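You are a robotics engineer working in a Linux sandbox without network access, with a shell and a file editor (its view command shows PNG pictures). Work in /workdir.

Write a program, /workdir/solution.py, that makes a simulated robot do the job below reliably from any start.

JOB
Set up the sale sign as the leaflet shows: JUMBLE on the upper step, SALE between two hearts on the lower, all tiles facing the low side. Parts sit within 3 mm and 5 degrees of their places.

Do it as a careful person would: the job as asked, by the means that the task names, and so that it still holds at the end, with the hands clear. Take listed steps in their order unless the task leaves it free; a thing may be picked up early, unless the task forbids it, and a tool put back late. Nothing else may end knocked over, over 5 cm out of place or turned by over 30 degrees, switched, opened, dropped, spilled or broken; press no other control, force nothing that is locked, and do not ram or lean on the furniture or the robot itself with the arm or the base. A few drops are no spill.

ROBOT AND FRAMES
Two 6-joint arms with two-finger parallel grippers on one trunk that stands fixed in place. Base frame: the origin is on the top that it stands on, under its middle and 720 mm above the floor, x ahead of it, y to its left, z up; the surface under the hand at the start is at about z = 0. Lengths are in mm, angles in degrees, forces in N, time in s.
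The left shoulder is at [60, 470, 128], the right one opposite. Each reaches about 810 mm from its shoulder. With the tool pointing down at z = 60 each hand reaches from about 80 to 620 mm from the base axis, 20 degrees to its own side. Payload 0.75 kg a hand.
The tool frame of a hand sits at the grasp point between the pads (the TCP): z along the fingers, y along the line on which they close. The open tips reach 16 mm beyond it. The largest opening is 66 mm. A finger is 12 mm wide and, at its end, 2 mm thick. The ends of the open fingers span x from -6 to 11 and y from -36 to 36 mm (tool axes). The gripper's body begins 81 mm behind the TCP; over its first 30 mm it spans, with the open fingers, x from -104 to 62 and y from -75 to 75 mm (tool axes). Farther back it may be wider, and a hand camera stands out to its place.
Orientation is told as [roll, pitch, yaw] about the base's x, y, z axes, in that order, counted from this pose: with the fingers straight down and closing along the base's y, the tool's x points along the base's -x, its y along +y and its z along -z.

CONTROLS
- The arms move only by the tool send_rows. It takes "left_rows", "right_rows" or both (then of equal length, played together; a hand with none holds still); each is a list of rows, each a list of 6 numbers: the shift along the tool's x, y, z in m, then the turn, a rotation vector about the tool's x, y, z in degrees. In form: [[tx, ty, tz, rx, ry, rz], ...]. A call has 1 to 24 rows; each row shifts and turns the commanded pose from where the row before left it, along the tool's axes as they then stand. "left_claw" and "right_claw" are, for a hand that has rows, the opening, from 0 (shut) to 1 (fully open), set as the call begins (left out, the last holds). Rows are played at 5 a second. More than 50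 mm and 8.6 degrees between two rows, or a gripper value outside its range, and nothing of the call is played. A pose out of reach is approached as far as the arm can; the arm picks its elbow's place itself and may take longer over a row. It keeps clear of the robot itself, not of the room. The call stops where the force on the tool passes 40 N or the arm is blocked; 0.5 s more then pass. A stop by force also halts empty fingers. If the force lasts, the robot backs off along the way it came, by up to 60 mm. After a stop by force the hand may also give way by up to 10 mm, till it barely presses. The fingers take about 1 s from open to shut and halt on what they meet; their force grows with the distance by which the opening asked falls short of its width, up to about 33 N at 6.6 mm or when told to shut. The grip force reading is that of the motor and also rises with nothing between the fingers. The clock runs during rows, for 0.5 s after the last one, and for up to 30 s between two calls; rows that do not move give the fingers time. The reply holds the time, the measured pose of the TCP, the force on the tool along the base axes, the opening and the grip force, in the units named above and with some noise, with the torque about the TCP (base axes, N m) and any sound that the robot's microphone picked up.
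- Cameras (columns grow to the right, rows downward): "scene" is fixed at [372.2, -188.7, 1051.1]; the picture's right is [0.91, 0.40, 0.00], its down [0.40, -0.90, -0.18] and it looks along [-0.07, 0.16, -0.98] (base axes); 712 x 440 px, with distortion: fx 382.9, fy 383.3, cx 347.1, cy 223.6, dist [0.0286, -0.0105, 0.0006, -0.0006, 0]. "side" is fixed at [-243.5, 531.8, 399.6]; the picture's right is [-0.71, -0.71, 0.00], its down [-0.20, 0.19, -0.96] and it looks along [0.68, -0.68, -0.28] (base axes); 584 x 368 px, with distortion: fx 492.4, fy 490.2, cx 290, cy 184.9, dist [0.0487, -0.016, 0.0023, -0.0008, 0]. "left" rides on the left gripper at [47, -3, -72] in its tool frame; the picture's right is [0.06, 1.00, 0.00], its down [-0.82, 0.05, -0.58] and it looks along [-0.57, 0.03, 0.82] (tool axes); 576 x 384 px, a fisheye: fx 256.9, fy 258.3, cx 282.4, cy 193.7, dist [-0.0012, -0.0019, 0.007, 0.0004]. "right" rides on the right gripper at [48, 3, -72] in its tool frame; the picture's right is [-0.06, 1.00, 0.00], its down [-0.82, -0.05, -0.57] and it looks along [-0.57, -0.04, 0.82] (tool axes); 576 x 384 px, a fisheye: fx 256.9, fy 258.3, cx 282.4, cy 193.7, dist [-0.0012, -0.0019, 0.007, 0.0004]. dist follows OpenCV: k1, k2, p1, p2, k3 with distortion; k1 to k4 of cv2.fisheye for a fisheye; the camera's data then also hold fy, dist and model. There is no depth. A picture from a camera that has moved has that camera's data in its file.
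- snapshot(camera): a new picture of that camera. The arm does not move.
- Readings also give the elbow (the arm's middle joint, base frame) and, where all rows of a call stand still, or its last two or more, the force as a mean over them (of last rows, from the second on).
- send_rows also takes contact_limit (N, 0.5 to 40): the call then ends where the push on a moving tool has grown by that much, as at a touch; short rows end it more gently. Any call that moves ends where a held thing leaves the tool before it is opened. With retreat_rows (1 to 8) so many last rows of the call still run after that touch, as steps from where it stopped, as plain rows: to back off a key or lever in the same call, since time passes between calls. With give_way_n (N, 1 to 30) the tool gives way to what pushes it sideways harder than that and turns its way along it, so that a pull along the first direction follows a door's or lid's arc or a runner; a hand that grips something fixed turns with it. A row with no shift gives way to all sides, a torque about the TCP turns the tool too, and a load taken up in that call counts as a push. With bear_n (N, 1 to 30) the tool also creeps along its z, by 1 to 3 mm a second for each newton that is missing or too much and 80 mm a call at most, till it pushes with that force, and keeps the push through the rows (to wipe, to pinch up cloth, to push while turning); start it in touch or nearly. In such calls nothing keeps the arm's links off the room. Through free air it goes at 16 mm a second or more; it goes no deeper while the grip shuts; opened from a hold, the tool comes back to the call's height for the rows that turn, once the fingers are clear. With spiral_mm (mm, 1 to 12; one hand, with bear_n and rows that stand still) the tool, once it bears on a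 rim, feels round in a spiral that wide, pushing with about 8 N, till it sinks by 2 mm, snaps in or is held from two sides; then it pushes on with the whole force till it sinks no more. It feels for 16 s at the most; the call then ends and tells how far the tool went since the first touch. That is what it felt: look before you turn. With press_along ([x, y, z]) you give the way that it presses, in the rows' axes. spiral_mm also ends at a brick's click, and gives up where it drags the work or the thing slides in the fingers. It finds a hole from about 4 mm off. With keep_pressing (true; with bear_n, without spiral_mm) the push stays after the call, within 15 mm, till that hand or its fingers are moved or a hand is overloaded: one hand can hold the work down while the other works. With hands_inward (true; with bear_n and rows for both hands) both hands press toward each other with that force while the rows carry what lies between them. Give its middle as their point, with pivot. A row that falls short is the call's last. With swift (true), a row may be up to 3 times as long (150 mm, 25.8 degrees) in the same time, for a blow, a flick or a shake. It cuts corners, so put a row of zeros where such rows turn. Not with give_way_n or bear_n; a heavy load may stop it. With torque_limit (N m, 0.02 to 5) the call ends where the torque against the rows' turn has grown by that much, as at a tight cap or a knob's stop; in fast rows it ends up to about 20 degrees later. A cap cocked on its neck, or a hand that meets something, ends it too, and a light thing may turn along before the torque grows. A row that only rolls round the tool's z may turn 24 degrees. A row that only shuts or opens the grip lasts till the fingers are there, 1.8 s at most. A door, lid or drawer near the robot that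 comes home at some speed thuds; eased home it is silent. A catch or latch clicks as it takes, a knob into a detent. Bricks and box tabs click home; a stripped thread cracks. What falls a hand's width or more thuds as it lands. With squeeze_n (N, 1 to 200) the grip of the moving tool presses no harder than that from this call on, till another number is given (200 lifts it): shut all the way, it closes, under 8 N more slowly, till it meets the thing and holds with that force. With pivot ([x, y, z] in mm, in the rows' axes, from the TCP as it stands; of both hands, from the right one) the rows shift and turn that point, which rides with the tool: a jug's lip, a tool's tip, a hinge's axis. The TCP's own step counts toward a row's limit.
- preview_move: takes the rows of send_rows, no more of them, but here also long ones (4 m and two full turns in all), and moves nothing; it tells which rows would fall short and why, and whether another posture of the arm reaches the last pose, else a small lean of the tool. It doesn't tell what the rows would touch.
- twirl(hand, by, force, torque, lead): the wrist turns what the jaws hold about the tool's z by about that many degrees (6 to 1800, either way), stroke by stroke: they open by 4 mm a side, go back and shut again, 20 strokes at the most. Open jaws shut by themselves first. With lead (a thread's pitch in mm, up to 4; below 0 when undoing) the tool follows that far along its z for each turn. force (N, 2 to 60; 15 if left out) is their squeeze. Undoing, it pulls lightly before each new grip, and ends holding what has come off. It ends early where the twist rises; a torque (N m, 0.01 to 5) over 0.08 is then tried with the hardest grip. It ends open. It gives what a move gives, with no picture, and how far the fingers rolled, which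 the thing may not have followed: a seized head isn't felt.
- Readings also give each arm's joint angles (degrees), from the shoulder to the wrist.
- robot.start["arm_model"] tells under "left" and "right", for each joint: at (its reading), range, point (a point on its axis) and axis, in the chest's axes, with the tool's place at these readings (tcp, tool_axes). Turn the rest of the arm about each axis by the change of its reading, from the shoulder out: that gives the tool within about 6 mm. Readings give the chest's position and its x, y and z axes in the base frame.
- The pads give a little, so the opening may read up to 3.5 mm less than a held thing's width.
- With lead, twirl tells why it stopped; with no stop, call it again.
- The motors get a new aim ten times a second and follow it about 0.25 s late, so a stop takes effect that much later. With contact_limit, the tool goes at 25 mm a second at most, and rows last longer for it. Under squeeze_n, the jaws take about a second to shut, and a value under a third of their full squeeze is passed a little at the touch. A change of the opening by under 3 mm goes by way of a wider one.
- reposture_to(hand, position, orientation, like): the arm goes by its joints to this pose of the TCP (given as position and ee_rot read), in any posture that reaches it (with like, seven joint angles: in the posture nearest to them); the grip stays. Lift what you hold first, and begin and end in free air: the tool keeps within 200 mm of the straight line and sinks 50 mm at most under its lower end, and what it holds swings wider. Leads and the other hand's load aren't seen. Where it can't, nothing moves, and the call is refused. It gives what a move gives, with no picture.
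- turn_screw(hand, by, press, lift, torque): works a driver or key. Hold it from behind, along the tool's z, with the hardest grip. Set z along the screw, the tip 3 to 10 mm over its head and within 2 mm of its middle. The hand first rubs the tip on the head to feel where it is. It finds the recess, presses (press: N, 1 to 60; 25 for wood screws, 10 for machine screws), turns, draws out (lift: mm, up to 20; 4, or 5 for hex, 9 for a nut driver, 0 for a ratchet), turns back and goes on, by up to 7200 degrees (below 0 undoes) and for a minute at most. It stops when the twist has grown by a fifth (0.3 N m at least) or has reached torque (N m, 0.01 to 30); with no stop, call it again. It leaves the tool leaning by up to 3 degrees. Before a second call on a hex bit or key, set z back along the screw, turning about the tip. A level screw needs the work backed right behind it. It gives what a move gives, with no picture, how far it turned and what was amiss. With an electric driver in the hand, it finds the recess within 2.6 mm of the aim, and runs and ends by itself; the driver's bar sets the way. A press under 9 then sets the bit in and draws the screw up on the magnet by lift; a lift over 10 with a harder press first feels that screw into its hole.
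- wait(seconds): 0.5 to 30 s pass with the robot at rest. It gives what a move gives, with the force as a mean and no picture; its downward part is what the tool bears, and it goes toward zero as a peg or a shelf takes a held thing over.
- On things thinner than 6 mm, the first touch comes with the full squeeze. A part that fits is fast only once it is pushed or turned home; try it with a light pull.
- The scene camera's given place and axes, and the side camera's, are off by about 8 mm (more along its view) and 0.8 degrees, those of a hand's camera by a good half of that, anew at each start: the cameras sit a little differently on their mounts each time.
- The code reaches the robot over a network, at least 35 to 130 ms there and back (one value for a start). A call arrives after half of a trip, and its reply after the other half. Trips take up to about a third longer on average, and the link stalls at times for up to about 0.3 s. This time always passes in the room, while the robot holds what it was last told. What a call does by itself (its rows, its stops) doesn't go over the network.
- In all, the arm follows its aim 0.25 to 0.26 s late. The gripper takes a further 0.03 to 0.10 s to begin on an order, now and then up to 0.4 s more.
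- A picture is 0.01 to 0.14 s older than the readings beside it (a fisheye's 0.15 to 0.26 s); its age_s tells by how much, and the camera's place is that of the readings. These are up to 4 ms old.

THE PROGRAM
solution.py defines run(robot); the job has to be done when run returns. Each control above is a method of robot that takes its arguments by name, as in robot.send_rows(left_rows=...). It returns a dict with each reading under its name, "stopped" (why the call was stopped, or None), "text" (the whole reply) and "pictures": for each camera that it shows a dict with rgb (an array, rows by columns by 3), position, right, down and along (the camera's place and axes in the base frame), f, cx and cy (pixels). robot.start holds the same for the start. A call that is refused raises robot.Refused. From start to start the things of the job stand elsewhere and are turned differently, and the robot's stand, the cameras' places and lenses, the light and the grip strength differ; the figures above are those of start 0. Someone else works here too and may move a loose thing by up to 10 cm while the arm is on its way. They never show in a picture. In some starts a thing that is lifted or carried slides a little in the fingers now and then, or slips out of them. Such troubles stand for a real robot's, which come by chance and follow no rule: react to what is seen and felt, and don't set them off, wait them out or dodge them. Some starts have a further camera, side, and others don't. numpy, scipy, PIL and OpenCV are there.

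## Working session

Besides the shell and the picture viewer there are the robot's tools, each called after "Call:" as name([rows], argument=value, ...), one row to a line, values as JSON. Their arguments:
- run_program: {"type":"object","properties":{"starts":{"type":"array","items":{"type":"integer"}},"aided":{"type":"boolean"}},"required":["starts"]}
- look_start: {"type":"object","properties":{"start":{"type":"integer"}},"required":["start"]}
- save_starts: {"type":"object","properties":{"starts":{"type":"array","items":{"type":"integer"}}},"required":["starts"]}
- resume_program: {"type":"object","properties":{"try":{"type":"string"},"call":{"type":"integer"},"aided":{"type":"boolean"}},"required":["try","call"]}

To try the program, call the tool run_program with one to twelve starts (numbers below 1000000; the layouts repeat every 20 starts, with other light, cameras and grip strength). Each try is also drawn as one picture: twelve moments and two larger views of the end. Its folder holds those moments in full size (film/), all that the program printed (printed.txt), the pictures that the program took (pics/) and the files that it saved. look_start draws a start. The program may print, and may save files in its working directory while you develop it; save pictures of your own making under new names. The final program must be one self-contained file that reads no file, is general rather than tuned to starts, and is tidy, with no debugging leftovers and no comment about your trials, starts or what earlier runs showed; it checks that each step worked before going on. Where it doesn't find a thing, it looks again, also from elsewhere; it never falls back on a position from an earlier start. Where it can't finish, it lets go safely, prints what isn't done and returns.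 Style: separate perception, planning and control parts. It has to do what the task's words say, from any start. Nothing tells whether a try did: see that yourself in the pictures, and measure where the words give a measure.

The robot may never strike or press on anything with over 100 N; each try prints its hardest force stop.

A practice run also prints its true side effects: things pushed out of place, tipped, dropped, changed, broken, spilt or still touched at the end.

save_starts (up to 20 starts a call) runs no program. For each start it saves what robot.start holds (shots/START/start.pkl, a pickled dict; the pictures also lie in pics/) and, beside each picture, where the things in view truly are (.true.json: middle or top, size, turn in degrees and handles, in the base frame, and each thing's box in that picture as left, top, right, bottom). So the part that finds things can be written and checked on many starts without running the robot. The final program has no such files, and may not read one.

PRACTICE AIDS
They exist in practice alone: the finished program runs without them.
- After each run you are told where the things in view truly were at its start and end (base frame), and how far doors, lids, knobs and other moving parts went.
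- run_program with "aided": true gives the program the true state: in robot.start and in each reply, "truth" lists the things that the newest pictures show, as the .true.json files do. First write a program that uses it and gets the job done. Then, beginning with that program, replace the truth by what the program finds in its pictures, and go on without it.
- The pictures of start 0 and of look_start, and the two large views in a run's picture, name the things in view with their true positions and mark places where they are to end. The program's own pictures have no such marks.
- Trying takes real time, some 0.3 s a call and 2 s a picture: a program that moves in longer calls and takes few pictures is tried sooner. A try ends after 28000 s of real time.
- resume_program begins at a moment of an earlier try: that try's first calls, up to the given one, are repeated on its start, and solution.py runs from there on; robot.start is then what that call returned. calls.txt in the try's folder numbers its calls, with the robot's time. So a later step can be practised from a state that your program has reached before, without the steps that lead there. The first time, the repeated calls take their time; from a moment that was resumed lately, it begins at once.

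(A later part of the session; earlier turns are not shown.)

```bash
cd /workdir && cat src/50_plan.py
```

```text
# ======================================================================================
# Planning
# ======================================================================================

JOINT_LOWS = np.array([-160, -90, 36, -100, 12, -169])
JOINT_HIGHS = np.array([160, 66, 150, 100, 121, 169])
LEEWAY = np.array([10, 3, 20, 60, 3, 4])     # beyond these bounds, for poses that the hand only passes through
TRUNK = Box(frame((5, 0, 300)), np.array([45.0, 45.0, 300.0]))
TABLE = Box(frame((0, 0, -500)), np.array([2000.0, 2000.0, 500.0]))
HOVER = 42.0        # how far over a grasp or a set-down the hand pauses to look
SEAT_OPENING = 28.0     # to let go of a tile between the rows


def tool_pose(position, yaw, tilt=0.0):
    """Fingers down; a positive tilt lowers the camera's side of the hand."""
    return frame(position, turn(2, yaw) @ TOOL_DOWN @ turn(1, -np.asarray(tilt, float)))


@dataclass(frozen=True, eq=False)
class Grip:
    """How a tile is held: the tool's pose in the tile's frame, and the width between the fingers."""
    pose: np.ndarray
    width: float
    play: float = 11.0      # between each open finger and the tile

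    @property
    def opening(self):
        return min(self.width + 2 * self.play, FULL_OPENING)

    def for_tight_spots(self):
        """The grip with less play and, unless it is on the tile's thin rim, nearer to the fingertips."""
        return Grip(self.pose @ frame((0, 0, -8 * (1 - abs(self.pose[0, 2])))), self.width, 6.0)

    def slid_to(self, pose):
        """The grip after the fingers have shut from that pose in the tile's frame and squared the tile."""
        change = untwist(inverse(self.pose) @ pose)
        return replace(self, pose=self.pose @ twist(change * [1, 0, 1, 0, 1, 0]))

    @classmethod
    def of(cls, axis, sense, angle):
        """Closing along the tile's x (0) or y (1) axis, turned about it by the angle from over the top."""
        closing = sense * np.eye(3)[axis]
        approach = twist([0, 0, 0, *(closing * -angle)])[:3, :3] @ [0, 0, -1]
        rotation = np.array([np.cross(closing, approach), closing, approach]).T
        point = np.clip(-approach * [16, 16, 40], [-11, -9, -18], [11, 9, 18]) - 2 * rotation[:, 0]
        return cls(frame(point, rotation), 2 * TILE_HALF[axis])


# For a pocket the camera is on the reader's right, where the pockets are still open.
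SEATING_GRIPS = [Grip.of(0, -1, angle) for angle in (0, 5, 10, 15, 20, -5, -10, -15, -20)]
STANDING_GRIPS = [Grip.of(*way) for way in itertools.product((0, 1), (-1, 1), (-15, 0, 15))]
RIGHTING_GRIPS = [Grip.of(*way) for way in itertools.product((0, 1), (-1, 1), (-45, 45))]
ALL_GRIPS = [Grip.of(*way) for way in itertools.product((0, 1), (-1, 1), np.arange(-180, 180, 7.5))]
TIGHT_GRIPS = [grip.for_tight_spots() for grip in ALL_GRIPS]


# A tile goes into its pocket leaning, one corner first, and is righted while that corner is drawn into
# the pocket's corner. Each row: the tile's corner from the pocket's (x, y, z), the lean about y and about x.
ENTRY_LOOK = [(4, 3.5, 24, 17, 13)]
ENTRY_APPROACH = [(4, 3.5, 18, 16.2, 12.5), (4, 3.5, 12, 15.5, 12), (4, 3.5, 6, 14.8, 11.5)]
ENTRY_CATCH = [(4, 3.5, 2, 14.3, 11.2), (4, 3.5, -1.5, 14, 11), (3.5, 2.5, -3.5, 13.4, 10.6),
               (1.5, 0.5, -4.5, 12.4, 10), (-0.3, -1.2, -5.5, 11, 9), (-1.2, -2, -7, 9.5, 7.5)]
ENTRY_HOME = [(-1.2, -2, -9, 7.5, 5.8), (-0.9, -1.4, -11, 5.2, 4), (-0.3, -0.6, -13, 3, 2.2), (0.4, 0.3, -14.5, 1, 0.8),
              (0.75, 0.7, -15.5, 0, 0)]
LEADING_CORNER = frame(-TILE_HALF)


def pocket_corner(stand, pocket):
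    return stand @ frame(pocket.mouth - [TILE_HALF[0] + 0.75, POCKET_HALF_WIDTH, 0])


def corner_place(stand, pocket, tile_pose):
    """Where the tile's leading corner is, from the pocket's."""
    return (inverse(pocket_corner(stand, pocket)) @ tile_pose @ LEADING_CORNER)[:3, 3]


def entry_tools(stand, pocket, grip, rows, firmness=0.0):
    """The tool poses for rows of the entry; firmness draws the corner that many mm farther, and deeper."""
    rows = np.array(rows, float)
    corners = rows[:, :3] - firmness * (rows[:, :1] < 0) * [0.5, 1, 0.3]
    leaning = frame(corners, turn(1, -rows[:, 3]) @ turn(0, rows[:, 4]))
    return pocket_corner(stand, pocket) @ leaning @ inverse(LEADING_CORNER) @ grip.pose


def finite(costs):
    return {way: cost for way, cost in costs.items() if np.isfinite(cost)}


@dataclass
class Move:
    """One pick and place: to a pose on the board or, without one, to the tile's pocket."""
    hand: str
    grip: Grip
    goal: np.ndarray


class Planner:
    def __init__(self, scene, calibrations):
        self.scene, self.calibrations = scene, calibrations
        self.failures = []      # hand and tool pose of each pick or set-down that went wrong

    @contextmanager
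    def trying(self, hand, tool):
        """If the enclosed step fails, poses near this one are shunned from then on."""
        self.failures.append((hand, tool))
        yield
        self.failures.pop()

    def obstacles(self, without=None):
        board = self.scene.board
        leaflet = board @ frame((BOARD_HALF[0] + 8, 0, 0), turn(1, 33)) @ frame((20, 0, 165))
        return [*stand_boxes(self.scene.stand), *self.scene.tile_boxes(without), TRUNK,
                Box(leaflet, np.array([20.0, BOARD_HALF[1], 165.0]))]

    def joints(self, hand, tools, leeway=0):
        """Joint angles for the tool pose(s); NaN where the arm would be near a limit."""
        joints = self.calibrations[hand].joints(tools)
        within = ((joints > JOINT_LOWS - leeway) & (joints < JOINT_HIGHS + leeway)).all(-1, keepdims=True)
        return np.where(within, joints, np.nan)

    def strain(self, hand, tools):
        """How awkward the pose(s) are for the arm; infinite when out of reach."""
        joints = self.joints(hand, tools)
        lean = np.degrees(np.arccos(np.clip(-tools[..., 2, 2], -1, 1)))
        cost = (np.maximum(58 - joints[..., 2], 0) / 12) ** 2 + (lean / 20) ** 2 + (joints[..., 5] / 200) ** 4
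        return np.where(np.isnan(cost) | (lean > 61), np.inf, cost)

    @staticmethod
    def clearance(tools, points, boxes, enough=25.0):
        """The least distance between the boxes and the points, carried to the tool pose(s)."""
        points = place(tools, points).reshape(-1, 3)
        least = enough
        for box in boxes:
            reach = np.abs(box.pose[:3, :3]) @ box.half + enough
            near = points[(np.abs(points - box.pose[:3, 3]) < reach).all(1)]
            if len(near):
                least = min(least, box.clearance(near).min())
        return least

    def room_to_grip(self, tool, opening, boxes, rise=HOVER):
        """The open hand's clearance on its way down to a pose."""
        tools = np.array([raised(tool, height) for height in np.linspace(0, rise, 4)])
        return self.clearance(tools, hand_points(opening), [*boxes, TABLE, board_box(self.scene.board)])

    def grip_cost(self, hand, tile_pose, grip, boxes, rise=HOVER, opening=None):
        tool = tile_pose @ grip.pose
        cost = self.strain(hand, np.array([tool, raised(tool, rise)])).max()
        if np.isfinite(cost):
            room = self.room_to_grip(tool, opening or grip.opening, boxes, rise)
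            cost += np.inf if room < 2 else (max(12 - room, 0) / 4) ** 2
            cost += 4 * sum(failed == hand and is_near(tool, pose, 20, 12) for failed, pose in self.failures)
        return cost

    def room_to_enter(self, hand, pocket, grip, boxes):
        """The hand's clearance while it brings a tile into the pocket; negative if it can't get there."""
        tools = entry_tools(self.scene.stand, pocket, grip, [ENTRY_LOOK[0], ENTRY_CATCH[2], ENTRY_HOME[-1]])
        if np.isnan(self.joints(hand, tools, LEEWAY)).any():
            return -np.inf
        return self.clearance(tools, hand_points(grip.width), boxes)

    def seating_cost(self, hand, pocket, grip, boxes):
        """Grips that hide the tile's narrow side from the camera cost more: that side tells how it leans."""
        stand = self.scene.stand
        cost = self.grip_cost(hand, stand @ pocket.seat, grip, boxes, opening=SEAT_OPENING)
        leaning = entry_tools(stand, pocket, grip, [ENTRY_LOOK[0], ENTRY_CATCH[2]])
        if np.isinf(cost + self.strain(hand, leaning).max()) or self.room_to_enter(hand, pocket, grip, boxes) < 4:
            return np.inf
        eye = (grip.pose @ self.calibrations[hand].mount)[:3, 3]
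        return cost + 10 * (abs(eye[1]) < TILE_HALF[1] + 8)

    def placing_costs(self, tile, target):
        """The cost of each way (hand, grip) by which the tile can be put into its pocket or at its home."""
        boxes = self.obstacles(tile)
        if not isinstance(target, Pocket):
            return finite({(hand, grip): self.grip_cost(hand, target.pose, grip, boxes)
                           for hand in self.calibrations for grip in STANDING_GRIPS})
        right, left = ({(hand, grip): self.seating_cost(hand, target, grip, boxes) for grip in SEATING_GRIPS}
                       for hand in ("right", "left"))
        return finite(right) or finite(left)    # the entry leans toward the right shoulder

    def best_way(self, tile_pose, placing_costs, boxes):
        """The cheapest of those ways by which a tile can also be taken from that pose: cost, hand, grip."""
        best = (np.inf, None, None)
        for (hand, grip), cost in sorted(placing_costs.items(), key=lambda item: item[1]):
            if cost < best[0]:
                cost += self.grip_cost(hand, tile_pose, grip, boxes)
                best = min(best, (cost, hand, grip), key=lambda way: way[0])
        return best

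    def free_spots(self, boxes):
        """Points on the board with room round them."""
        grid = np.stack(np.meshgrid(np.arange(-140, 141, 20), np.arange(-330, 331, 30), BOARD_TOP + 20), -1)
        spots = place(self.scene.board, grid.reshape(-1, 3))
        boxes = [*boxes, *(tile.box for tile in self.scene.gone if tile.pose[2, 3] < 50)]
        return spots[np.all([box.clearance(spots) > 46 for box in boxes], 0), :2]

    def is_free(self, goal, grip, tile):
        """Whether the tile, and the hand that lets go of it, have room at the goal."""
        boxes = self.obstacles(tile)
        room_for_hand = self.room_to_grip(goal @ grip.pose, grip.opening, boxes)
        return self.clearance(goal, TILE_POINTS, boxes) > 8 and room_for_hand > -2

    def next_move(self, tile, target):
        """The next pick and place that brings the tile toward its pocket or home; None if there is none."""
        boxes = self.obstacles(tile)
        placing_costs = self.placing_costs(tile, target)
        if not placing_costs:
            return None
        cost, hand, grip = self.best_way(tile.pose, placing_costs, boxes)
        if cost < min(placing_costs.values()) + 10:
            return Move(hand, grip, None if isinstance(target, Pocket) else target.pose)
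        righting_costs = dict.fromkeys(itertools.product(self.calibrations, RIGHTING_GRIPS), 0.0)
        for grips in (ALL_GRIPS, TIGHT_GRIPS):
            picks = [(self.grip_cost(hand, tile.pose, grip, boxes) + grip.width / 16, hand, grip)
                     for hand in self.calibrations for grip in grips]
            picks = [pick for pick in picks if np.isfinite(pick[0])]
            move = (self.move_aside(tile, picks, (UPRIGHT,), placing_costs)
                    or self.move_aside(tile, picks, (UPRIGHT,)) or self.move_aside(tile, picks, LYING, righting_costs))
            if move:
                return move
        return None

    def move_aside(self, tile, picks, rests, onward_costs=None):
        """The cheapest move by one of the picks (cost, hand, grip) that lays the tile on a free spot.

        With onward costs, it has to be a spot from which the tile can be taken by one of those ways.
        """
        boxes = self.obstacles(tile)
        yaws = np.arange(-180, 180, 30) + heading(self.scene.stand[:, 0])
        goals = np.array([frame((*spot, BOARD_TOP + rest_height(rest)), turn(2, yaw) @ rest)
                          for spot in self.free_spots(boxes) for yaw in yaws for rest in rests])
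        if not picks or not len(goals):
            return None
        carrying = np.linalg.norm(goals[:, :2, 3] - tile.pose[:2, 3], axis=1) / 300
        onward = np.min([cost + self.strain(hand, raised(goals @ grip.pose, HOVER))
                         for (hand, grip), cost in onward_costs.items()], 0) if onward_costs else 0
        estimates = np.array([cost + carrying + onward + self.strain(hand, raised(goals @ grip.pose, HOVER))
                              for cost, hand, grip in picks])
        best = (np.inf, None)
        for index in np.argsort(estimates, axis=None)[:400]:
            if estimates.flat[index] >= best[0]:
                break
            (cost, hand, grip), goal = picks[index // len(goals)], goals[index % len(goals)]
            cost += self.grip_cost(hand, goal, grip, boxes) + carrying[index % len(goals)]
            if cost < best[0] and onward_costs:
                cost += self.best_way(goal, onward_costs, boxes)[0]
            if cost < best[0]:
                best = (cost, Move(hand, grip, goal))
        return best[1]

    def line(self, hand, start, end, step=12.0):
        """Joint angles along the straight way between two tool poses; None if the arm can't follow it."""
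        change = untwist(inverse(start) @ end)
        count = int(max(np.linalg.norm(change[:3]) / step, np.linalg.norm(change[3:]) / 4)) + 1
        path = self.joints(hand, start @ twist(np.linspace(0, 1, count + 1)[1:, None] * change), LEEWAY)
        return None if np.isnan(path).any() else path

    def lifted(self, hand, tool, height):
        """Joint angles with the tool at that height at least, and nearer to the shoulder or farther if need be."""
        inward = unit((self.calibrations[hand].foot[:3, 3] - tool[:3, 3]) * [1, 1, 0])
        shifts = np.outer(sorted(range(-120, 121, 10), key=abs), inward) + [0, 0, max(height - tool[2, 3], 0)]
        joints = self.joints(hand, frame(shifts) @ tool, LEEWAY)
        good = joints[:, 2] > JOINT_LOWS[2] - 4
        return joints[good.argmax()] if good.any() else None

    def within_reach(self, hand, tool):
        joints = self.lifted(hand, tool, 0)
        return tool if joints is None else self.calibrations[hand].tool(joints)

    def leg(self, hand, start, end):
        """From joint angles to others: on a straight way if the arm can follow it."""
        path = self.line(hand, *self.calibrations[hand].tool([start, end]))
        return between(start, end) if path is None else path

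    def route(self, hand, start, goal, points, boxes):
        """Joint paths (up, across, down) from joint angles to a tool pose: the lowest that keeps clear."""
        calibration = self.calibrations[hand]
        begin, end = calibration.tool(start), self.joints(hand, goal, LEEWAY)
        if np.isnan(end).any():
            return None
        tile_tops = Box(raised(TABLE.pose, BOARD_TOP + 2 * TILE_HALF[2]), TABLE.half)
        untouched = [box for box in boxes if self.clearance(begin, points, [box]) > -6]
        plumb = [frame(pose[:3, 3], righting(-pose[:3, 2]) @ pose[:3, :3]) for pose in (begin, goal)]
        best = (2, None)
        for poses, height in itertools.product(((begin, goal), plumb), (0, 125, 150, 175, 200, 225, 260)):
            up, down = (self.lifted(hand, pose, height) for pose in poses)
            if up is None or down is None:
                continue
            legs = [self.leg(hand, start, up), between(up, down), self.leg(hand, down, end)]
            rooms = [self.clearance(calibration.tool(leg), points, near)
                     for leg, near in zip(legs, ([*untouched, TABLE], [*boxes, tile_tops], [*boxes, TABLE]))]
            room = min(rooms[0] + 14, rooms[1], rooms[2] + 8)
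            if room > best[0] + 2:
                best = (room, [leg for leg, first in zip(legs, (start, up, down))
                               if np.abs(leg[-1] - first).max() > 0.05])
            if best[0] >= 17:
                break
        return best[1]

    def viewpoint(self, joints, point, bearings, slants, reach, without=None):
        """Hand and tool pose from which the camera sees the point; None if there is none.

        It looks along one of the bearings, by one of the slants from straight down, and from that far.
        Earlier bearings and slants are preferred.
        """
        boxes, options = self.obstacles(without), []
        for hand, bearing, slant, off_axis in itertools.product(joints, bearings, slants, (12, 22, 32, 42, 52)):
            eye = point - turn(2, bearing) @ turn(1, -slant) @ [0, 0, -reach]
            tool = tool_pose((0, 0, 0), bearing, slant - off_axis)
            tool[:3, 3] = eye - tool[:3, :3] @ self.calibrations[hand].mount[:3, 3]
            cost = self.strain(hand, tool) + np.abs(self.joints(hand, tool) - joints[hand]).max() / 90
            if np.isfinite(cost):
                cost += (max(off_axis - 22, 0) / 25) ** 2 + 4 * hidden_by(boxes, eye, point[None], 8)[0]
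                options.append((cost + 0.3 * list(bearings).index(bearing) + slants.index(slant), hand, tool))
        for _, hand, tool in sorted(options, key=lambda option: option[0]):
            if self.clearance(tool, hand_points(FULL_OPENING), self.obstacles()) > 18 and tool[2, 3] > 108:
                return hand, tool
        return None


def between(start, end, step=3.5):
    """Joint angles on the straight way in joint space, without the start."""
    count = int(np.abs((end - start) * [1, 1, 1, 0.5, 0.5, 0.25]).max() / step) + 1
    return start + np.linspace(0, 1, count + 1)[1:, None] * (end - start)
```

```bash
cd /workdir && cat src/70_job.py
```

```text
# ======================================================================================
# The job
# ======================================================================================

# Hand poses in the stand's frame that show the stand from several sides and the tiles at each end.
SURVEY = {"left": [((-85, 270, 230), 0, 0), ((60, 330, 240), -90, 0), ((-90, 170, 210), -60, 15)],
          "right": [((-10, -20, 210), 90, 15), ((-60, -90, 200), 30, -10), ((60, -330, 240), 90, 0),
                    ((-85, -270, 230), 0, 0)]}
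# Hand poses over the table, to the hand's own side, from which to seek the stand.
OVERVIEWS = [((330, 130, 260), 0), ((260, 200, 280), -45), ((400, 250, 260), -45), ((300, 330, 280), 0)]
OVER_ALL = 210.0      # a height of the hand at which a held tile clears the whole sign
ALL_ROUND = list(range(0, 360, 45))
TIME_ALLOWED = 4500.0       # seconds


class Job:
    def __init__(self, robot):
        self.robot = robot
        self.arms = {hand: Arm(robot, hand) for hand in ("right", "left")}
        self.scene = Scene()
        self.planner = Planner(self.scene, {hand: arm.calibration for hand, arm in self.arms.items()})
        self.surveyed = False
        self.doubted_from = None    # the camera's pose for a picture that lacked the stand, till that is cleared up
        self.poor_views = []        # camera poses from which that proved a false alarm
        self.sought = set()     # lacking colours that a whole search did not turn up

    # ---- moving about ----

    def drive(self, arm, tool, opening=None):
        """Takes the hand to a pose by a way that keeps clear of everything known."""
        points = hand_points(max(arm.opening, opening or 0))
        if arm.tile:
            points = np.vstack([points, place(inverse(arm.grip.pose), TILE_POINTS)])
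        legs = self.planner.route(arm.hand, arm.joints, tool, points, self.planner.obstacles(arm.tile))
        if legs is None:
            raise Mishap(f"no clear way for the {arm.hand} hand")
        for leg in legs:
            arm.follow(leg, opening if leg is legs[-1] else None)
        if opening and abs(arm.opening - opening) > 1.5:
            arm.set_opening(opening)

    def travel(self, arm, tool, opening=None):
        """Drives there, after the other hand has made way."""
        for other in self.arms.values():
            if other is not arm and distance(other.tool, tool) < 400:
                self.park(other)
        self.drive(arm, tool, opening)

    def park(self, arm):
        parked = tool_pose(arm.calibration.foot[:3, 3] + [260, 0, 230], 0)
        if distance(arm.tool, parked) > 40:
            self.drive(arm, parked)

    def go_straight(self, arm, tool, step=12.0, **options):
        path = self.planner.line(arm.hand, arm.tool, tool, step)
        if path is None:
            raise Mishap(f"the {arm.hand} hand cannot reach there")
        arm.follow(path, **options)

    def rise(self, arm, height, step=12.0):
        self.go_straight(arm, raised(arm.tool, height), step)

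    # ---- looking ----

    def look(self, arm, data=None):
        """A picture from the hand. Where the stand shows, it teaches the arm's calibration.

        Once the work has begun the stand may creep, so from then on its place is learnt too.
        """
        picture, calibration, scene = arm.picture(data), arm.calibration, self.scene
        held = [] if arm.tile is None else [Box(arm.held_pose, TILE_HALF + 2)]
        slide = slide_covariance(picture.pose, scene.stand, 1.0, 0.3) * self.surveyed
        fit = scene.fit_stand(picture, calibration.camera_covariance(picture.joints) + slide, held, arm.tile)
        moved = self.surveyed and distance(picture.pose @ fit.pose, scene.stand) > 25
        if is_stand(fit) and not moved:
            calibration.learn_camera(picture.joints, scene.stand @ inverse(fit.pose), fit.covariance + slide)
            picture.pose = calibration.camera(picture.joints)
            picture.stand = picture.pose @ fit.pose
            if self.surveyed:
                scene.note_stand(picture, fit)
        elif (is_stand(fit) or is_no_stand(fit)) and all(distance(picture.pose, pose) > 25 for pose in self.poor_views):
            self.doubted_from = picture.pose
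        return picture

    @property
    def stand_in_doubt(self):
        return self.doubted_from is not None

    def view(self, point, bearings, slants, reach, without=None):
        """A picture of the point by whichever hand can take it; None if neither can."""
        joints = {hand: arm.joints for hand, arm in self.arms.items() if arm.tile is None}
        choice = self.planner.viewpoint(joints, point, bearings, slants, reach, without)
        if choice is None:
            return None
        arm = self.arms[choice[0]]
        self.travel(arm, choice[1], FULL_OPENING)
        return self.look(arm)

    def find_mount(self, arm):
        """Learns how the camera sits on the hand, from the fingers' outline against the table."""
        calibration = arm.calibration
        mount = see_mount(arm.picture(self.robot.start["pictures"][arm.hand]), calibration.given_mount, arm.opening)
        for yaw in (25, -50, 25):
            if mount is None:
                self.go_straight(arm, frame(arm.tool[:3, 3], turn(2, yaw) @ arm.tool[:3, :3]))
                mount = see_mount(arm.picture(), calibration.given_mount, arm.opening)
        if mount:
            calibration.learn_mount(*mount)

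    def discover_stand(self, arm, data=None):
        picture = arm.picture(data)
        return self.scene.discover_stand(picture, arm.calibration.camera_covariance(picture.joints))

    def seek_stand(self):
        """Looks for the stand from high over the table, with either hand in turn."""
        doubted_from = self.doubted_from
        for arm in self.arms.values():
            if arm.tool[2, 3] < OVER_ALL:
                self.go_straight(arm, self.planner.within_reach(arm.hand, raised(arm.tool, OVER_ALL - arm.tool[2, 3])))
        for ((x, y, z), yaw), arm in itertools.product(OVERVIEWS, self.arms.values()):
            side = 1 if arm.hand == "left" else -1
            tool = tool_pose((x, side * y, z), side * yaw)
            with suppress(Mishap):
                if self.surveyed:
                    self.travel(arm, tool, None if arm.tile else FULL_OPENING)
                else:
                    self.go_straight(arm, tool)
                unmoved = self.surveyed and self.look(arm).stand is not None
                if unmoved or self.discover_stand(arm):
                    self.poor_views = [*self.poor_views, doubted_from] if unmoved else []
                    self.doubted_from = None
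                    return
        raise GiveUp("the stand is not to be seen")

    def get_bearings(self):
        """Finds stand, board and tiles, and calibrates both arms on the way."""
        scene = self.scene
        for arm in self.arms.values():
            self.find_mount(arm)
        if not any(self.discover_stand(arm) for arm in self.arms.values()):
            self.seek_stand()
        pictures = []
        for arm in self.arms.values():
            arm.calibration.anchor = scene.stand
            pictures.append((arm, self.look(arm)))
        scene.board = board_under([picture for _, picture in pictures], scene.stand)
        for hand, views in SURVEY.items():
            arm = self.arms[hand]
            for view in views:
                try:
                    self.travel(arm, self.planner.within_reach(hand, scene.stand @ tool_pose(*view)))
                except Mishap:
                    continue
                pictures.append((arm, self.look(arm)))
        for arm, picture in pictures:
            picture.pose = arm.calibration.camera(picture.joints)
        scene.board = board_under([picture for _, picture in pictures], scene.stand)
        for _, picture in pictures:
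            scene.note_tiles(picture, picture.middle(), 230)
        scene.take_stock()
        self.surveyed = True

    def read_face(self, tile):
        """Looks at the tile's broad side, to tell its face from its back and its top from its foot."""
        normal = tile.pose[:3, 0]
        if abs(normal[2]) > 0.7:
            bearings, slants = ALL_ROUND, (15, 30)
        else:
            offsets = np.roll([0, 25, -25, 45, -45], -2 * tile.looks)
            sides = (0,) if tile.face > SURE else (0, 180)
            bearings, slants = [heading(normal) + side + offset for offset in offsets for side in sides], (45, 32)
        tile.looks += 1
        picture = self.view(tile.pose[:3, 3], bearings, slants, 190, tile)
        if picture is not None:
            self.scene.note_tiles(picture, tile.pose[:3, 3], 130, (resting(tile.pose),))

    def search(self, colour):
        """Looks over the board, the likeliest places first, till the lacking tile shows."""
        scene = self.scene
        grid = np.array(list(itertools.product((-110, 0, 110), (-280, -140, 0, 140, 280), [BOARD_TOP + 20])))
        points, near = list(place(scene.board, grid)), scene.last_seen(colour)
        if near is None:
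            points.sort(key=lambda point: -np.linalg.norm(point - scene.stand[:3, 3]))
        else:
            points.append(np.append(near[:2], BOARD_TOP + 20))
            points.sort(key=lambda point: np.linalg.norm((point - near)[:2]))
        for point in points:
            picture = self.view(point, ALL_ROUND, (15, 30), 250)
            if self.stand_in_doubt:
                return
            if picture is not None:
                spot = scene.stray_paint(picture, colour, point, 170)
                if spot is not None:
                    views = [self.view(spot, np.add([0, 30, -30], bearing), (35, 22), 200) for bearing in (0, 120, 240)]
                    scene.note_stray([picture, *filter(None, views)], colour, spot)
                scene.note_tiles(picture, point, 170, ALL_RESTS)
                if colour not in scene.lacking():
                    return
        self.sought.add(colour)

    def view_sign(self, point, offsets, slants, reach):
        """A picture of a point of the stand's frame, from the low side."""
        stand = self.scene.stand
        return self.view(place(stand, point[None])[0], np.add(offsets, heading(stand[:, 0])), slants, reach)

    def check_seat(self, tile, picture):
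        """Unless the picture or one of three more shows the tile well seated, it counts as loose again."""
        sighting = picture and self.scene.see_seated(tile, picture)
        for offsets, slants in (((0, 15, -15), (45, 35)), ((30, 50, -50), (35, 25)), ((-30, -60, 70), (25, 15))):
            if sighting and sits_well(sighting):
                return
            picture = self.view_sign(tile.pocket.seat[:3, 3] + [0, 0, 10], offsets, slants, 180)
            if self.stand_in_doubt:
                raise Mishap("the stand doesn't show where it was")
            sighting = (picture and self.scene.see_seated(tile, picture)) or sighting
        if not (sighting and sits_well(sighting)):
            print(f"{tile.pocket} doesn't sit right")
            self.scene.unseat(tile, sighting)

    def inspect(self):
        """Looks over the whole sign, two pockets of each step at a time."""
        if self.stand_in_doubt:
            self.seek_stand()
        for along in (96, 0, -96):
            picture = self.view_sign(np.array([0, along, UPPER.top]), (0, 15, -15, 30, -30), (48, 40, 32), 210)
            for pocket in self.scene.filled_pockets():
                if abs(pocket.mouth[1] - along) < POCKET_PITCH:
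                    self.check_seat(self.scene.tile_in(pocket), picture)
        return True

    # ---- handling tiles ----

    def take(self, arm, tile, grip):
        """Grips the tile and lifts it, after a look that things are as they were."""
        expected = tile.pose
        self.travel(arm, raised(expected @ grip.pose, HOVER), grip.opening)
        rests = ALL_RESTS if tile.fallen else (resting(expected),)
        if tile not in self.scene.note_tiles(self.look(arm), expected[:3, 3], 110, rests):
            self.scene.doubt(tile, 0.7)
            raise Mishap(f"the {tile.colour} tile doesn't show where it was")
        tool = tile.pose @ grip.pose
        cramped = self.planner.room_to_grip(tool, grip.opening, self.planner.obstacles(tile)) < 0
        if cramped or self.stand_in_doubt or angle_between(tile.pose, expected) > 20:
            raise Mishap(f"things have changed round the {tile.colour} tile")
        arm.settle(raised(tool, HOVER), 3.0)
        self.go_straight(arm, tool)
        if distance(arm.tool, tool) < 14:
            arm.settle(tool, 3.0)
        aside, _, deeper = (inverse(tool) @ arm.tool)[:3, 3]
        if abs(aside) > 8 or deeper < -8:
            raise Mishap("the fingers did not get round the tile")
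        in_hand = inverse(tile.pose) @ arm.tool
        arm.set_opening(0)
        if not arm.spans(grip.width):
            raise Mishap(f"the fingers closed to {arm.opening} mm")
        arm.tile, arm.grip = tile, grip.slid_to(in_hand)
        self.rise(arm, 30)

    def sight_held(self, arm):
        """Looks at the held tile and corrects the grip by what shows; returns the picture."""
        picture = self.look(arm)
        fit = see_held_tile(picture, arm.calibration.mount, inverse(arm.grip.pose))
        if fit.share < 0.5 or not arm.spans(arm.grip.width):
            raise Mishap("the tile doesn't show in the fingers")
        arm.grip = replace(arm.grip, pose=inverse(arm.calibration.mount @ fit.pose))
        arm.tile.pose = arm.held_pose
        return picture

    def release(self, arm, opening):
        """Lets go and rises clear of the tile."""
        tile = arm.tile
        tile.pose, tile.precision = arm.held_pose, 0.0
        arm.set_opening(opening)
        arm.tile = None
        self.rise(arm, HOVER)

    def set_down(self, arm, goal):
        """Lays the held tile on the board, after a look that the place is still free."""
        tile, tool = arm.tile, goal @ arm.grip.pose
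        self.travel(arm, self.planner.within_reach(arm.hand, raised(frame(-25 * tool[:3, 0] * [1, 1, 0]) @ tool, 85)))
        rests = ALL_RESTS if any(other.fallen for other in self.scene.tiles) else (UPRIGHT,)
        self.scene.note_tiles(self.sight_held(arm), goal[:3, 3], 90, rests, tile)
        tool = goal @ arm.grip.pose
        if self.stand_in_doubt or not self.planner.is_free(goal, arm.grip, tile):
            raise Mishap("the place for the tile is no longer free")
        with self.planner.trying(arm.hand, tool):
            self.drive(arm, raised(tool, 25))
            arm.settle(raised(tool, 25), 3.0, 1)
            self.go_straight(arm, raised(tool, -1), 7, touching=True)
            if place(arm.held_pose, TILE_POINTS)[:, 2].min() > BOARD_TOP + 6:
                raise Mishap("the tile did not get down to the board")
        self.release(arm, arm.grip.opening)
        tile.pose, tile.looks = laid_level(tile.pose), 0

    def enter(self, arm, pocket, firmness):
        """One go at the pocket; True if the tile is home. Firmness draws it harder into the corner."""
        self.travel(arm, entry_tools(self.scene.stand, pocket, arm.grip, ENTRY_LOOK)[0])
        stand = self.sight_held(arm).stand
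        if self.stand_in_doubt:
            raise Mishap("the stand doesn't show where it was")
        if self.planner.room_to_enter(arm.hand, pocket, arm.grip, self.planner.obstacles(arm.tile)) < -3:
            raise Mishap("the tile has slid too far in the fingers")
        stand = self.scene.stand if stand is None else stand

        def depth_after(rows, touching):
            joints = self.planner.joints(arm.hand, entry_tools(stand, pocket, arm.grip, rows, firmness), LEEWAY)
            if np.isnan(joints).any():
                raise Mishap("the pocket is out of reach")
            arm.follow(joints, touching=touching)
            return -corner_place(stand, pocket, arm.held_pose)[2]

        depth_after(ENTRY_APPROACH, False)
        if depth_after(ENTRY_CATCH, True) > 0.8 and depth_after(ENTRY_HOME, True) > 11:
            return True
        self.rise(arm, 25, 6)
        return False

    def seat(self, arm, pocket):
        """Brings the held tile into its pocket, lets go and checks how it sits."""
        over_pocket = entry_tools(self.scene.stand, pocket, arm.grip, ENTRY_LOOK)[0]
        self.travel(arm, self.planner.within_reach(arm.hand, raised(over_pocket, UPPER.top + 30 - pocket.step.top)))
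        self.sight_held(arm)
        if self.stand_in_doubt:
            raise Mishap("the stand doesn't show where it was")
        if not any(self.enter(arm, pocket, firmness) for firmness in (0, 0, 1, 1.5)):
            raise Mishap("the tile did not go in")
        tile = arm.tile
        self.release(arm, SEAT_OPENING)
        tile.pose, tile.pocket = self.scene.stand @ pocket.seat, pocket
        self.check_seat(tile, self.look(arm))

    def put_aside(self, arm):
        """Lays the held tile on a free spot, upright if the grip allows."""
        for rests in ((UPRIGHT,), LYING):
            move = self.planner.move_aside(arm.tile, [(0, arm.hand, arm.grip)], rests)
            if move:
                return self.set_down(arm, move.goal)
        raise Mishap("there is no place to lay the tile down")

    def let_go(self, arm):
        """The last resort: lowers the held tile onto whatever is known to lie below it, and lets go."""
        tile, boxes = arm.tile, self.planner.obstacles(arm.tile)
        points = np.vstack([hand_points(arm.opening), place(inverse(arm.grip.pose), TILE_POINTS)])
        depth = place(arm.tool, points)[:, 2].min() - BOARD_TOP
        depth = next((down for down in np.arange(4, depth, 2)
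                      if self.planner.clearance(raised(arm.tool, -down), points, boxes) < 0), depth)
        with suppress(Mishap):
            self.go_straight(arm, raised(arm.tool, -depth), 6, touching=True)
        with suppress(Mishap):
            self.release(arm, arm.grip.opening)
        self.scene.lose(tile)

    def clear_hand(self, arm):
        """After a mishap: notes a tile that is lost, and raises a hand that is among things."""
        arm.rest()
        if arm.tile:
            arm.tile.pose = arm.held_pose
            if not arm.spans(arm.grip.width):
                self.scene.lose(arm.tile)
                arm.tile = None
        low = self.planner.clearance(arm.tool, hand_points(arm.opening), self.planner.obstacles()) < 10
        if arm.tile is None and low and arm.opening < FULL_OPENING - 8:
            arm.set_opening(arm.opening + 8)
        if (arm.tile or low) and arm.tool[2, 3] < 150:
            with suppress(Mishap):
                self.rise(arm, 35, 8)

    # ---- the steps ----

    def advance(self, target):
        """The next step toward filling a pocket or a spare tile's home; False if there is none."""
        lacking = [colour for colour in self.scene.lacking() if colour not in self.sought]
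        if self.stand_in_doubt:
            self.seek_stand()
            return True
        if lacking:
            self.search(lacking[0])
            return True
        for tile in self.scene.candidates(target.colour):
            if tile.unread:
                self.read_face(tile)
                return True
            move = self.planner.next_move(tile, target)
            if move:
                arm = self.arms[move.hand]
                with self.planner.trying(arm.hand, tile.pose @ move.grip.pose):
                    self.take(arm, tile, move.grip)
                if move.goal is None:
                    self.seat(arm, target)
                else:
                    self.set_down(arm, move.goal)
                return True
        return False

    def recover(self):
        """Gets both hands empty and clear."""
        for _ in range(4):
            try:
                for arm in self.arms.values():
                    self.clear_hand(arm)
                if self.stand_in_doubt:
                    self.seek_stand()
                for arm in self.arms.values():
                    if arm.tile:
                        self.put_aside(arm)
                return
            except Mishap as mishap:
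                print(f"Mishap while clearing the hands: {mishap}")
        for arm in self.arms.values():
            if arm.tile:
                self.let_go(arm)

    def attempt(self, step, *arguments):
        """The step's result; None after a mishap, which leaves both hands empty and clear."""
        if max(arm.time for arm in self.arms.values()) > TIME_ALLOWED:
            raise GiveUp("it takes too long")
        try:
            return step(*arguments)
        except Mishap as mishap:
            print(f"Mishap: {mishap}")
            self.recover()
            return None

    def fill(self, target):
        for _ in range(24):
            if self.scene.is_done(target) or self.attempt(self.advance, target) is False:
                return

    def set_up_sign(self):
        self.get_bearings()
        for _ in range(4):
            self.sought.clear()
            for target in (*POCKETS, *self.scene.homes):
                self.fill(target)
            if self.attempt(self.inspect) and not self.scene.undone():
                return
        raise GiveUp("the tries are used up")

    def withdraw(self):
        for arm in self.arms.values():
            try:
                if arm.tile:
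                    self.let_go(arm)
                if self.scene.board is not None:
                    self.park(arm)
            except (Mishap, GiveUp) as trouble:
                print(f"The {arm.hand} hand stays where it is: {trouble}")

    def work(self):
        try:
            self.set_up_sign()
            print("The sign is set up.")
        except (Mishap, GiveUp) as trouble:
            undone = [str(target) for target in self.scene.undone()]
            print(f"Giving up, since {trouble}. Not done: {'; '.join(undone) or 'the last check'}.")
        self.withdraw()


def run(robot):
    Job(robot).work()
```

```bash
cd /workdir && cat src/39_scene.py src/38_fallen.py
```

```text
# ======================================================================================
# Perception: what is where
# ======================================================================================

# The half turns that leave a tile's shape as it is, and how they change the signs of face and top.
HALF_TURNS = [(np.eye(4), 1, 1), (frame(rotation=turn(2, 180)), -1, 1),
              (frame(rotation=turn(0, 180)), 1, -1), (frame(rotation=turn(1, 180)), -1, -1)]
SURE = 0.7      # enough evidence for a tile's face or top


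@dataclass(eq=False)
class Tile:
    """All that is known of one tile. `face` and `top` tell how sure the pose's x and z senses are."""
    pose: np.ndarray
    precision: float = 0.0
    colour_costs: dict = field(default_factory=dict)
    face: float = 0.0
    top: float = 0.0
    trust: float = 0.0
    looks: int = 0      # pictures taken just to read its face, since it was last set down
    fallen: bool = False
    pocket: Pocket = None

    @property
    def colour(self):
        return min(self.colour_costs, key=self.colour_costs.get)

    @property
    def box(self):
        return Box(self.pose, TILE_HALF)

    @property
    def upright(self):
        return self.pose[2, 2] > 0.9

    @property
    def unread(self):
        """Whether another look is worth while, to tell face from back or top from foot."""
        return self.looks < 3 and (self.face < SURE or (self.top < SURE and self.pose[2, 0] < 0.5))

    def nearest_half_turn(self, sighting):
        return min(HALF_TURNS, key=lambda entry: angle_between(self.pose, sighting.pose @ entry[0]))

    def take_in(self, sighting):
        half_turn, face_sign, top_sign = self.nearest_half_turn(sighting)
        change = untwist(inverse(self.pose) @ sighting.pose @ half_turn)
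        earlier = 0.25 * self.precision
        self.pose = self.pose @ twist(change * sighting.precision / (sighting.precision + earlier))
        self.precision = sighting.precision + earlier
        self.trust = min(self.trust + sighting.quality - 0.6, 1.0)
        for name, cost in sighting.colour_costs.items():
            self.colour_costs[name] = self.colour_costs.get(name, 0) + cost * sighting.quality
        self.face += face_sign * sighting.face
        self.top += top_sign * sighting.top
        self.face_forward()

    def face_forward(self):
        """Turns the pose by a half turn, if need be, so that it agrees with the evidence."""
        for half_turn, face_sign, top_sign in HALF_TURNS:
            if self.face * face_sign >= 0 and self.top * top_sign >= 0:
                self.pose, self.face, self.top = self.pose @ half_turn, abs(self.face), abs(self.top)
                break

    def matches(self, sighting):
        return is_near(self.pose, sighting.pose @ self.nearest_half_turn(sighting)[0], 12, 15)


@dataclass(frozen=True, eq=False)
class Home:
    """Where a spare tile stood at first."""
    colour: str
    pose: np.ndarray

    def __str__(self):
        return f"the {self.colour} spare tile in its place"


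def levelled(pose, eye):
    """The stand's pose, turned about the eye till it is level, and set on the table."""
    pose = frame(eye, righting(pose[:3, 2])) @ frame(-eye) @ pose
    return frame((*pose[:2, 3], 0), turn(2, heading(pose[:, 0])))


class Scene:
    """The stand, the board and the tiles, in the frame that both arms are calibrated to."""

    def __init__(self):
        self.stand = None
        self.board = None
        self.tiles = []
        self.homes = []
        self.gone = []      # tiles that are no longer where they were, and have not shown up elsewhere

    def tile_in(self, pocket):
        return next((tile for tile in self.tiles if tile.pocket == pocket), None)

    def loose_tiles(self):
        return [tile for tile in self.tiles if tile.pocket is None]

    def fixed_boxes(self):
        return [*stand_boxes(self.stand), *(tile.box for tile in self.tiles if tile.pocket)]

    def tile_boxes(self, without=None):
        return [tile.box for tile in self.tiles if tile is not without]

    def candidates(self, colour):
        """The loose tiles of that colour: the surest first, then the fallen, then the nearest to the stand."""
        return sorted((tile for tile in self.loose_tiles() if tile.colour == colour),
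                      key=lambda tile: (-min(tile.trust, 0.45), not tile.fallen, distance(tile.pose, self.stand)))

    def lacking(self):
        """The colours of which fewer tiles are known than there should be."""
        known = [tile.colour for tile in self.tiles if tile.trust > 0.12]
        needed = [target.colour for target in (*POCKETS, *self.homes)]
        return [colour for colour in dict.fromkeys(needed) if known.count(colour) < needed.count(colour)]

    def is_done(self, target):
        """Whether a pocket is filled, or a spare tile has either not fallen or is back at its home."""
        if isinstance(target, Pocket):
            return self.tile_in(target) is not None
        return all(not tile.fallen or is_near(tile.pose, target.pose, 25, 20)
                   for tile in self.candidates(target.colour)[:1])

    def undone(self):
        return [target for target in (*POCKETS, *self.homes) if not self.is_done(target)]

    def take_stock(self):
        """Closes the first survey, in which all tiles stand on their feet."""
        for tile in self.tiles:
            tile.top = 2.0 if tile.upright else -2.0
            tile.face_forward()
        spares = [self.candidates(colour) for colour in PAINTS if colour not in COLOUR_OF.values()]
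        self.homes = [Home(tiles[0].colour, tiles[0].pose) for tiles in spares if tiles and tiles[0].trust > 0.3]
        self.gone.clear()

    def last_seen(self, colour):
        return next((tile.pose[:3, 3] for tile in reversed(self.gone) if tile.colour == colour), None)

    def add(self, sighting):
        standing = resting(sighting.pose) is UPRIGHT and not is_askew(sighting.pose)
        tile = Tile(sighting.pose, top=0.6 * sighting.pose[2, 2] * standing, fallen=not standing)
        tile.take_in(sighting)
        self.tiles.append(tile)
        self.gone = [other for other in self.gone if other.colour != tile.colour]
        return tile

    def doubt(self, tile, amount):
        tile.trust -= amount
        if tile.trust < 0 and tile in self.tiles:
            self.tiles.remove(tile)
            if tile.colour in self.lacking():
                self.gone.append(tile)

    def lose(self, tile):
        """Notes a tile as gone, and with it the unsure ones of its colour, which would pass for it."""
        for other in [*(other for other in self.candidates(tile.colour) if other.trust < 0.45), tile]:
            self.doubt(other, 2)

    def filled_pockets(self):
        return [pocket for pocket in POCKETS if self.tile_in(pocket)]

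    def fit_stand(self, picture, prior, held=(), without=None):
        boxes = [*held, *(tile.box for tile in self.loose_tiles() if tile is not without)]
        return see_stand(picture, self.stand, prior, self.filled_pockets(), boxes)

    def discover_stand(self, picture, prior):
        """Seeks the stand all over the picture; True if it was found."""
        for rough in rough_stands(picture):
            unsure = prior + slide_covariance(picture.pose, rough, 12, 2)
            fit = max((see_stand(picture, rough @ frame(rotation=turn(2, yaw)), unsure, self.filled_pockets(), ())
                       for yaw in (0, 180)), key=lambda fit: fit.matched)
            if is_stand(fit, 0.68):
                self.move_stand(levelled(picture.pose @ fit.pose, picture.eye))
                return True
        return False

    def note_stand(self, picture, fit):
        """Follows a small slide of the stand, as far as the fit can tell it."""
        seen = inverse(picture.pose) @ self.stand
        slides = untwist(seen @ twist(0.01 * np.eye(6)[[0, 1, 5]]) @ inverse(seen)) * 100
        weight = inverse(fit.covariance + np.diag(Calibration.MODEL_NOISE ** 2))
        x, y, angle = np.linalg.solve(slides @ weight @ slides.T + np.diag([2.0, 2.0, 40.0]),
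                                      slides @ weight @ untwist(fit.pose @ inverse(seen)))
        self.move_stand(self.stand @ frame((x, y, 0), turn(2, angle)))

    def move_stand(self, stand):
        self.stand = stand
        for tile in self.tiles:
            if tile.pocket:
                tile.pose = stand @ tile.pocket.seat

    def note_tiles(self, picture, centre, radius, rests=(UPRIGHT,), held=None):
        """Brings the tiles within the radius up to date; returns those that were seen."""
        in_hand = [Box(held.pose, TILE_HALF + 2)] if held else []
        near = [tile for tile in self.loose_tiles()
                if tile is not held and np.linalg.norm(tile.pose[:2, 3] - centre[:2]) < radius]
        otherwise = [tile for tile in near
                     if is_askew(tile.pose) or not any(resting(tile.pose) is rest for rest in rests)]
        seen = []
        for tile in otherwise:
            self.look_for(tile, picture, seen, in_hand)
        boxes = [*self.fixed_boxes(), *in_hand, *(tile.box for tile in otherwise if tile in self.tiles)]
        for sighting in find_tiles(picture, centre, radius, self.board, boxes, rests):
            tile = next((tile for tile in self.loose_tiles() if tile not in seen and tile.matches(sighting)), None)
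            if tile:
                tile.take_in(sighting)
                seen.append(tile)
            elif sighting.quality > 0.7:
                seen.append(self.add(sighting))
        for tile in near:
            if tile not in seen and tile not in otherwise:
                self.look_for(tile, picture, seen, in_hand)
        return seen

    def paint_maps(self, pictures, colour):
        twins = [tile.pose for tile in self.tiles if tile.colour == colour and tile.trust > 0.12]
        return [paint_map(picture, colour, self.white_in(picture), twins) for picture in pictures]

    def white_in(self, picture):
        return board_white(picture, self.board, self.fixed_boxes())

    def stray_paint(self, picture, colour, centre, radius):
        """Where the picture shows a patch of that paint that no known tile accounts for; or None."""
        paints = self.paint_maps([picture], colour)
        return painted_spot([picture], paints, centre, radius, self.board, self.fixed_boxes())

    def note_stray(self, pictures, colour, spot):
        """Makes out, from several pictures, a tile of that colour near the spot, however it lies."""
        paints = self.paint_maps(pictures, colour)
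        board = board_box(self.board)
        boxes = [board, *stand_boxes(self.stand, -1),
                 *(tile.box for tile in self.tiles if tile.pocket or (tile.trust > 0.5 and tile.colour == colour))]
        spot = painted_spot(pictures, paints, spot, 70, self.board, boxes)
        if spot is not None:
            boxes = [box for box in boxes if box.clearance(spot[None]) < 110]
            level = find_tiles(pictures[-1], spot, 40, self.board, self.fixed_boxes(), ALL_RESTS)
            guesses = [*covering_poses(pictures, paints, spot, boxes), *(sighting.pose for sighting in level)]
            sighting = sight_fallen(pictures, [self.white_in(picture) for picture in pictures], colour, guesses,
                                    [box for box in boxes if box is not board])
            if sighting:
                self.add(sighting)

    def look_for(self, tile, picture, seen, in_hand):
        """A tile that should show but wasn't among those seen: fits it where it was, else doubts it."""
        boxes = [*self.fixed_boxes(), *in_hand, *(other.box for other in seen)]
        points = place(tile.pose, TILE_POINTS)
        crowded_out = any(other.box.clearance(points).min() < -3 and other.trust > tile.trust - 0.7 for other in seen)
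        upper_face = points[points[:, 2] > points[:, 2].max() - 3]
        if not crowded_out:
            if not picture.shows(upper_face, boxes, 2).all() or distance(tile.pose, picture.pose) > 340:
                return
            white = self.white_in(picture)
            shifts = [(0, 0, -3), (0, 0, 3), *itertools.product((-8, -4, 0, 4, 8), (-6, 0, 6), [0])]
            sightings = [sight_tile(picture, tile.pose @ frame(shift), white, boxes, tile.colour) for shift in shifts]
            sightings = [each for each in sightings if each and each.quality > 0.62 and tile.matches(each)]
            if sightings:
                tile.take_in(max(sightings, key=lambda sighting: sighting.quality))
                seen.append(tile)
                return
        self.doubt(tile, 2 if crowded_out else 0.35)

    def see_seated(self, tile, picture):
        """The tile in its pocket as the picture shows it, in the frame of its seat; None if it doesn't show."""
        seat = (self.stand if picture.stand is None else picture.stand) @ tile.pocket.seat
        boxes = [*self.tile_boxes(tile), *stand_boxes(self.stand, -1.5)]
        fit = fit_tile(picture, seat, (1.5, 1.5, 3, 3, 3, 2), boxes)
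        if fit.share < 0.7:
            fits = [fit_tile(picture, raised(seat, height), (2, 2, 3, 6, 6, 3), boxes) for height in (5, 10, 14)]
            fit = max([fit, *fits], key=lambda other: other.share + 0.1 * (other is fit))
        costs = colour_costs(picture, fit.pose, self.white_in(picture), boxes)
        if fit.tried < 25 or fit.share < 0.6 or costs is None or costs[tile.colour] > min(costs.values()) + 2:
            return None
        return Sighting(inverse(seat) @ fit.pose, fit.share, 0.0, costs, *read_glyph(picture, fit.pose, boxes))

    def unseat(self, tile, sighting):
        """Notes a tile as loose again: as it was seen in the frame of its seat, else as gone."""
        tile.pocket = None
        if sighting is None:
            self.lose(tile)
        else:
            tile.pose, tile.precision = tile.pose @ sighting.pose, 0.0
            tile.face, tile.top = (evidence if evidence < -SURE else 2.0 for evidence in (sighting.face, sighting.top))
            tile.face_forward()


def sits_well(sighting):
    shift, lean = np.linalg.norm(untwist(sighting.pose).reshape(2, 3), axis=1)
    return shift < 3 and lean < 5 and min(sighting.face, sighting.top) > -SURE


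def see_held_tile(picture, mount, tile_in_tool):
    """Fits the tile in the fingers, where it may have slid or turned; the fit's pose is in the camera's axes."""
    into_camera = inverse(mount)
    spread = np.diag([4, 0.6, 4, 0.6, 5, 0.6])

    def edges_at(pose):
        edges, facing = rounded_edges(pose)
        return edges.only(facing.max(1) > 0.06)

    def fit_from(x, z, angle):
        guess = into_camera @ twist([x, 0, z, 0, angle, 0]) @ tile_in_tool
        return fit_edges(picture, guess, edges_at, into_camera, spread ** 2, (10, 6, 4, 2.5, 2))

    fit = fit_from(0, 0, 0)
    if fit.share < 0.85:
        others = [fit_from(*start) for start in itertools.product((-4, 0, 4), (-6, 0, 6, 12), (-16, -8, 0, 8, 16))]
        fit = max([fit, *others], key=lambda other: other.share + 0.08 * (other is fit))
    return fit
# ======================================================================================
# Perception: a fallen tile, which may lie anyhow
# ======================================================================================

def tile_skin():
    """Patches of a tile's surface: their middles, and their outward normals scaled by their areas."""
    middles, areas = [], []
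    for axis, side in itertools.product(range(3), (-1, 1)):
        counts = [int(2 + TILE_HALF[(axis + step) % 3] / 6) for step in (1, 2)]
        points = face_points(axis, side, *((1 / count - 1, 1 - 1 / count, count) for count in counts))
        middles.append(points)
        areas += [side * np.eye(3)[axis] * 4 * TILE_HALF.prod() / TILE_HALF[axis] / len(points)] * len(points)
    return np.vstack(middles), np.array(areas)


SKIN_POINTS, SKIN_AREAS = tile_skin()


def paint_map(picture, colour, white, twins):
    """+1 on patches of that paint, glyphs included, and -1 elsewhere; 0 on known tiles that have it too."""
    tints = tint(blurred(picture.rgb, 0.7) / white)
    costs = {name: np.minimum(paint_cost(tints, name, True), paint_cost(tints, name, False)) for name in PAINTS}
    own = costs.pop(colour)
    patches = ((own < np.min(list(costs.values()), 0) + 0.1) & (own < 3)).astype(np.uint8)
    patches = cv2.morphologyEx(patches, cv2.MORPH_OPEN, np.ones((2, 2), np.uint8))
    patches = cv2.morphologyEx(patches, cv2.MORPH_CLOSE, np.ones((5, 5), np.uint8))
    cv2.drawContours(patches, cv2.findContours(patches, cv2.RETR_EXTERNAL, cv2.CHAIN_APPROX_SIMPLE)[0], -1, 1, -1)
    paint = (2.0 * patches - 1).astype(np.float32)
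    for twin in twins:
        cv2.fillConvexPoly(paint, cv2.convexHull(picture.pixels(place(twin, TILE_POINTS * 1.15)).astype(np.int32)), 0)
    return paint * picture.clear


def painted_spot(pictures, paints, centre, radius, board, boxes):
    """The point within the radius that looks most like the middle of a tile in all paint maps; or None."""
    steps = np.arange(-radius, radius + 1, 7.0)
    points = np.stack(np.meshgrid(steps + centre[0], steps + centre[1], np.arange(9, 170, 8.0)), -1).reshape(-1, 3)
    ahead = place(inverse(board), points)[:, 0] - BOARD_HALF[0]
    support = np.min([points[:, 2] - BOARD_TOP, *(box.clearance(points) for box in boxes)], 0)
    points = points[(ahead < 0) & (support < 36) & np.all([box.clearance(points) > 4 for box in boxes], 0)]
    scores = -0.001 * points[:, 2]
    for picture, paint in zip(pictures, paints):
        scores += sample(blurred(paint, 4), picture.pixels(points)) * picture.shows(points, boxes)
    return points[scores.argmax()] if scores.max() > 0.35 * len(pictures) else None


def covering_poses(pictures, paints, spot, boxes):
    """Poses near the spot at which a tile would cover the painted patches well."""
    def score(vectors):
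        poses = twist(vectors)
        points, areas = place(poses, SKIN_POINTS), SKIN_AREAS @ np.swapaxes(poses[:, :3, :3], 1, 2)
        flat = points.reshape(-1, 3)
        room = np.min([flat[:, 2], *(box.clearance(flat) for box in boxes)], 0).reshape(len(poses), -1).min(1)
        total = 60 * len(pictures) * np.minimum(room + 1, 0)
        for picture, paint in zip(pictures, paints):
            shown = np.maximum((areas * unit(picture.eye - points)).sum(-1), 0)
            shown *= ~hidden_by(boxes, picture.eye, flat).reshape(shown.shape)
            total += (shown * sample(paint, picture.pixels(points))).sum(1)
        return total

    random = np.random.default_rng(0)
    for _ in range(4):
        starts = np.c_[spot + random.normal(0, 5, (600, 3)), Rotation.random(600, random).as_rotvec(degrees=True)]
        yield twist(search(score, starts, np.diag([4, 4, 4, 14, 14, 14]), 7, 150)[0])


def fit_in_all(pictures, pose, boxes):
    """Fits a tile that may lie anyhow to several pictures: its pose, and its fit in each."""
    for spread, slack in ((4, 4), (2, 2.5)):
        covariance = np.diag([1, 1, 1, 4, 4, 4]) * spread ** 2
        for picture in pictures:
            fit = fit_tile(picture, pose, covariance, boxes, slack)
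            pose = fit.pose
            covariance = inverse(inverse(covariance) + inverse(fit.covariance)) + 0.3 * np.eye(6)
    return pose, [fit_tile(picture, pose, (0.5, 0.5, 0.5, 0.3, 0.3, 0.3), boxes) for picture in pictures]


def sight_fallen(pictures, whites, colour, guesses, boxes):
    """A tile of that colour near one of the guessed poses, as all the pictures show it; or None."""
    best = (12, None)
    for guess in guesses:
        pose, fits = fit_in_all(pictures, guess, boxes)
        pose = pose if is_askew(pose) else laid_level(pose)
        costs = [colour_costs(picture, pose, white, boxes) for picture, white in zip(pictures, whites)]
        costs = {name: np.mean([each[name] for each in costs if each] or [0]) for name in PAINTS}
        merit = sum(fit.matched - 0.5 * fit.tried for fit in fits)
        if merit > best[0] and costs[colour] < min(costs.values()) + 0.5:
            face, top = np.sum([read_glyph(picture, pose, boxes) for picture in pictures], 0)
            paints = {name: 10.0 * (name != colour) for name in PAINTS if name not in BACKGROUNDS}
            best = (merit, Sighting(pose, 1.0, 1.0, paints, face, top))
    return best[1]
```

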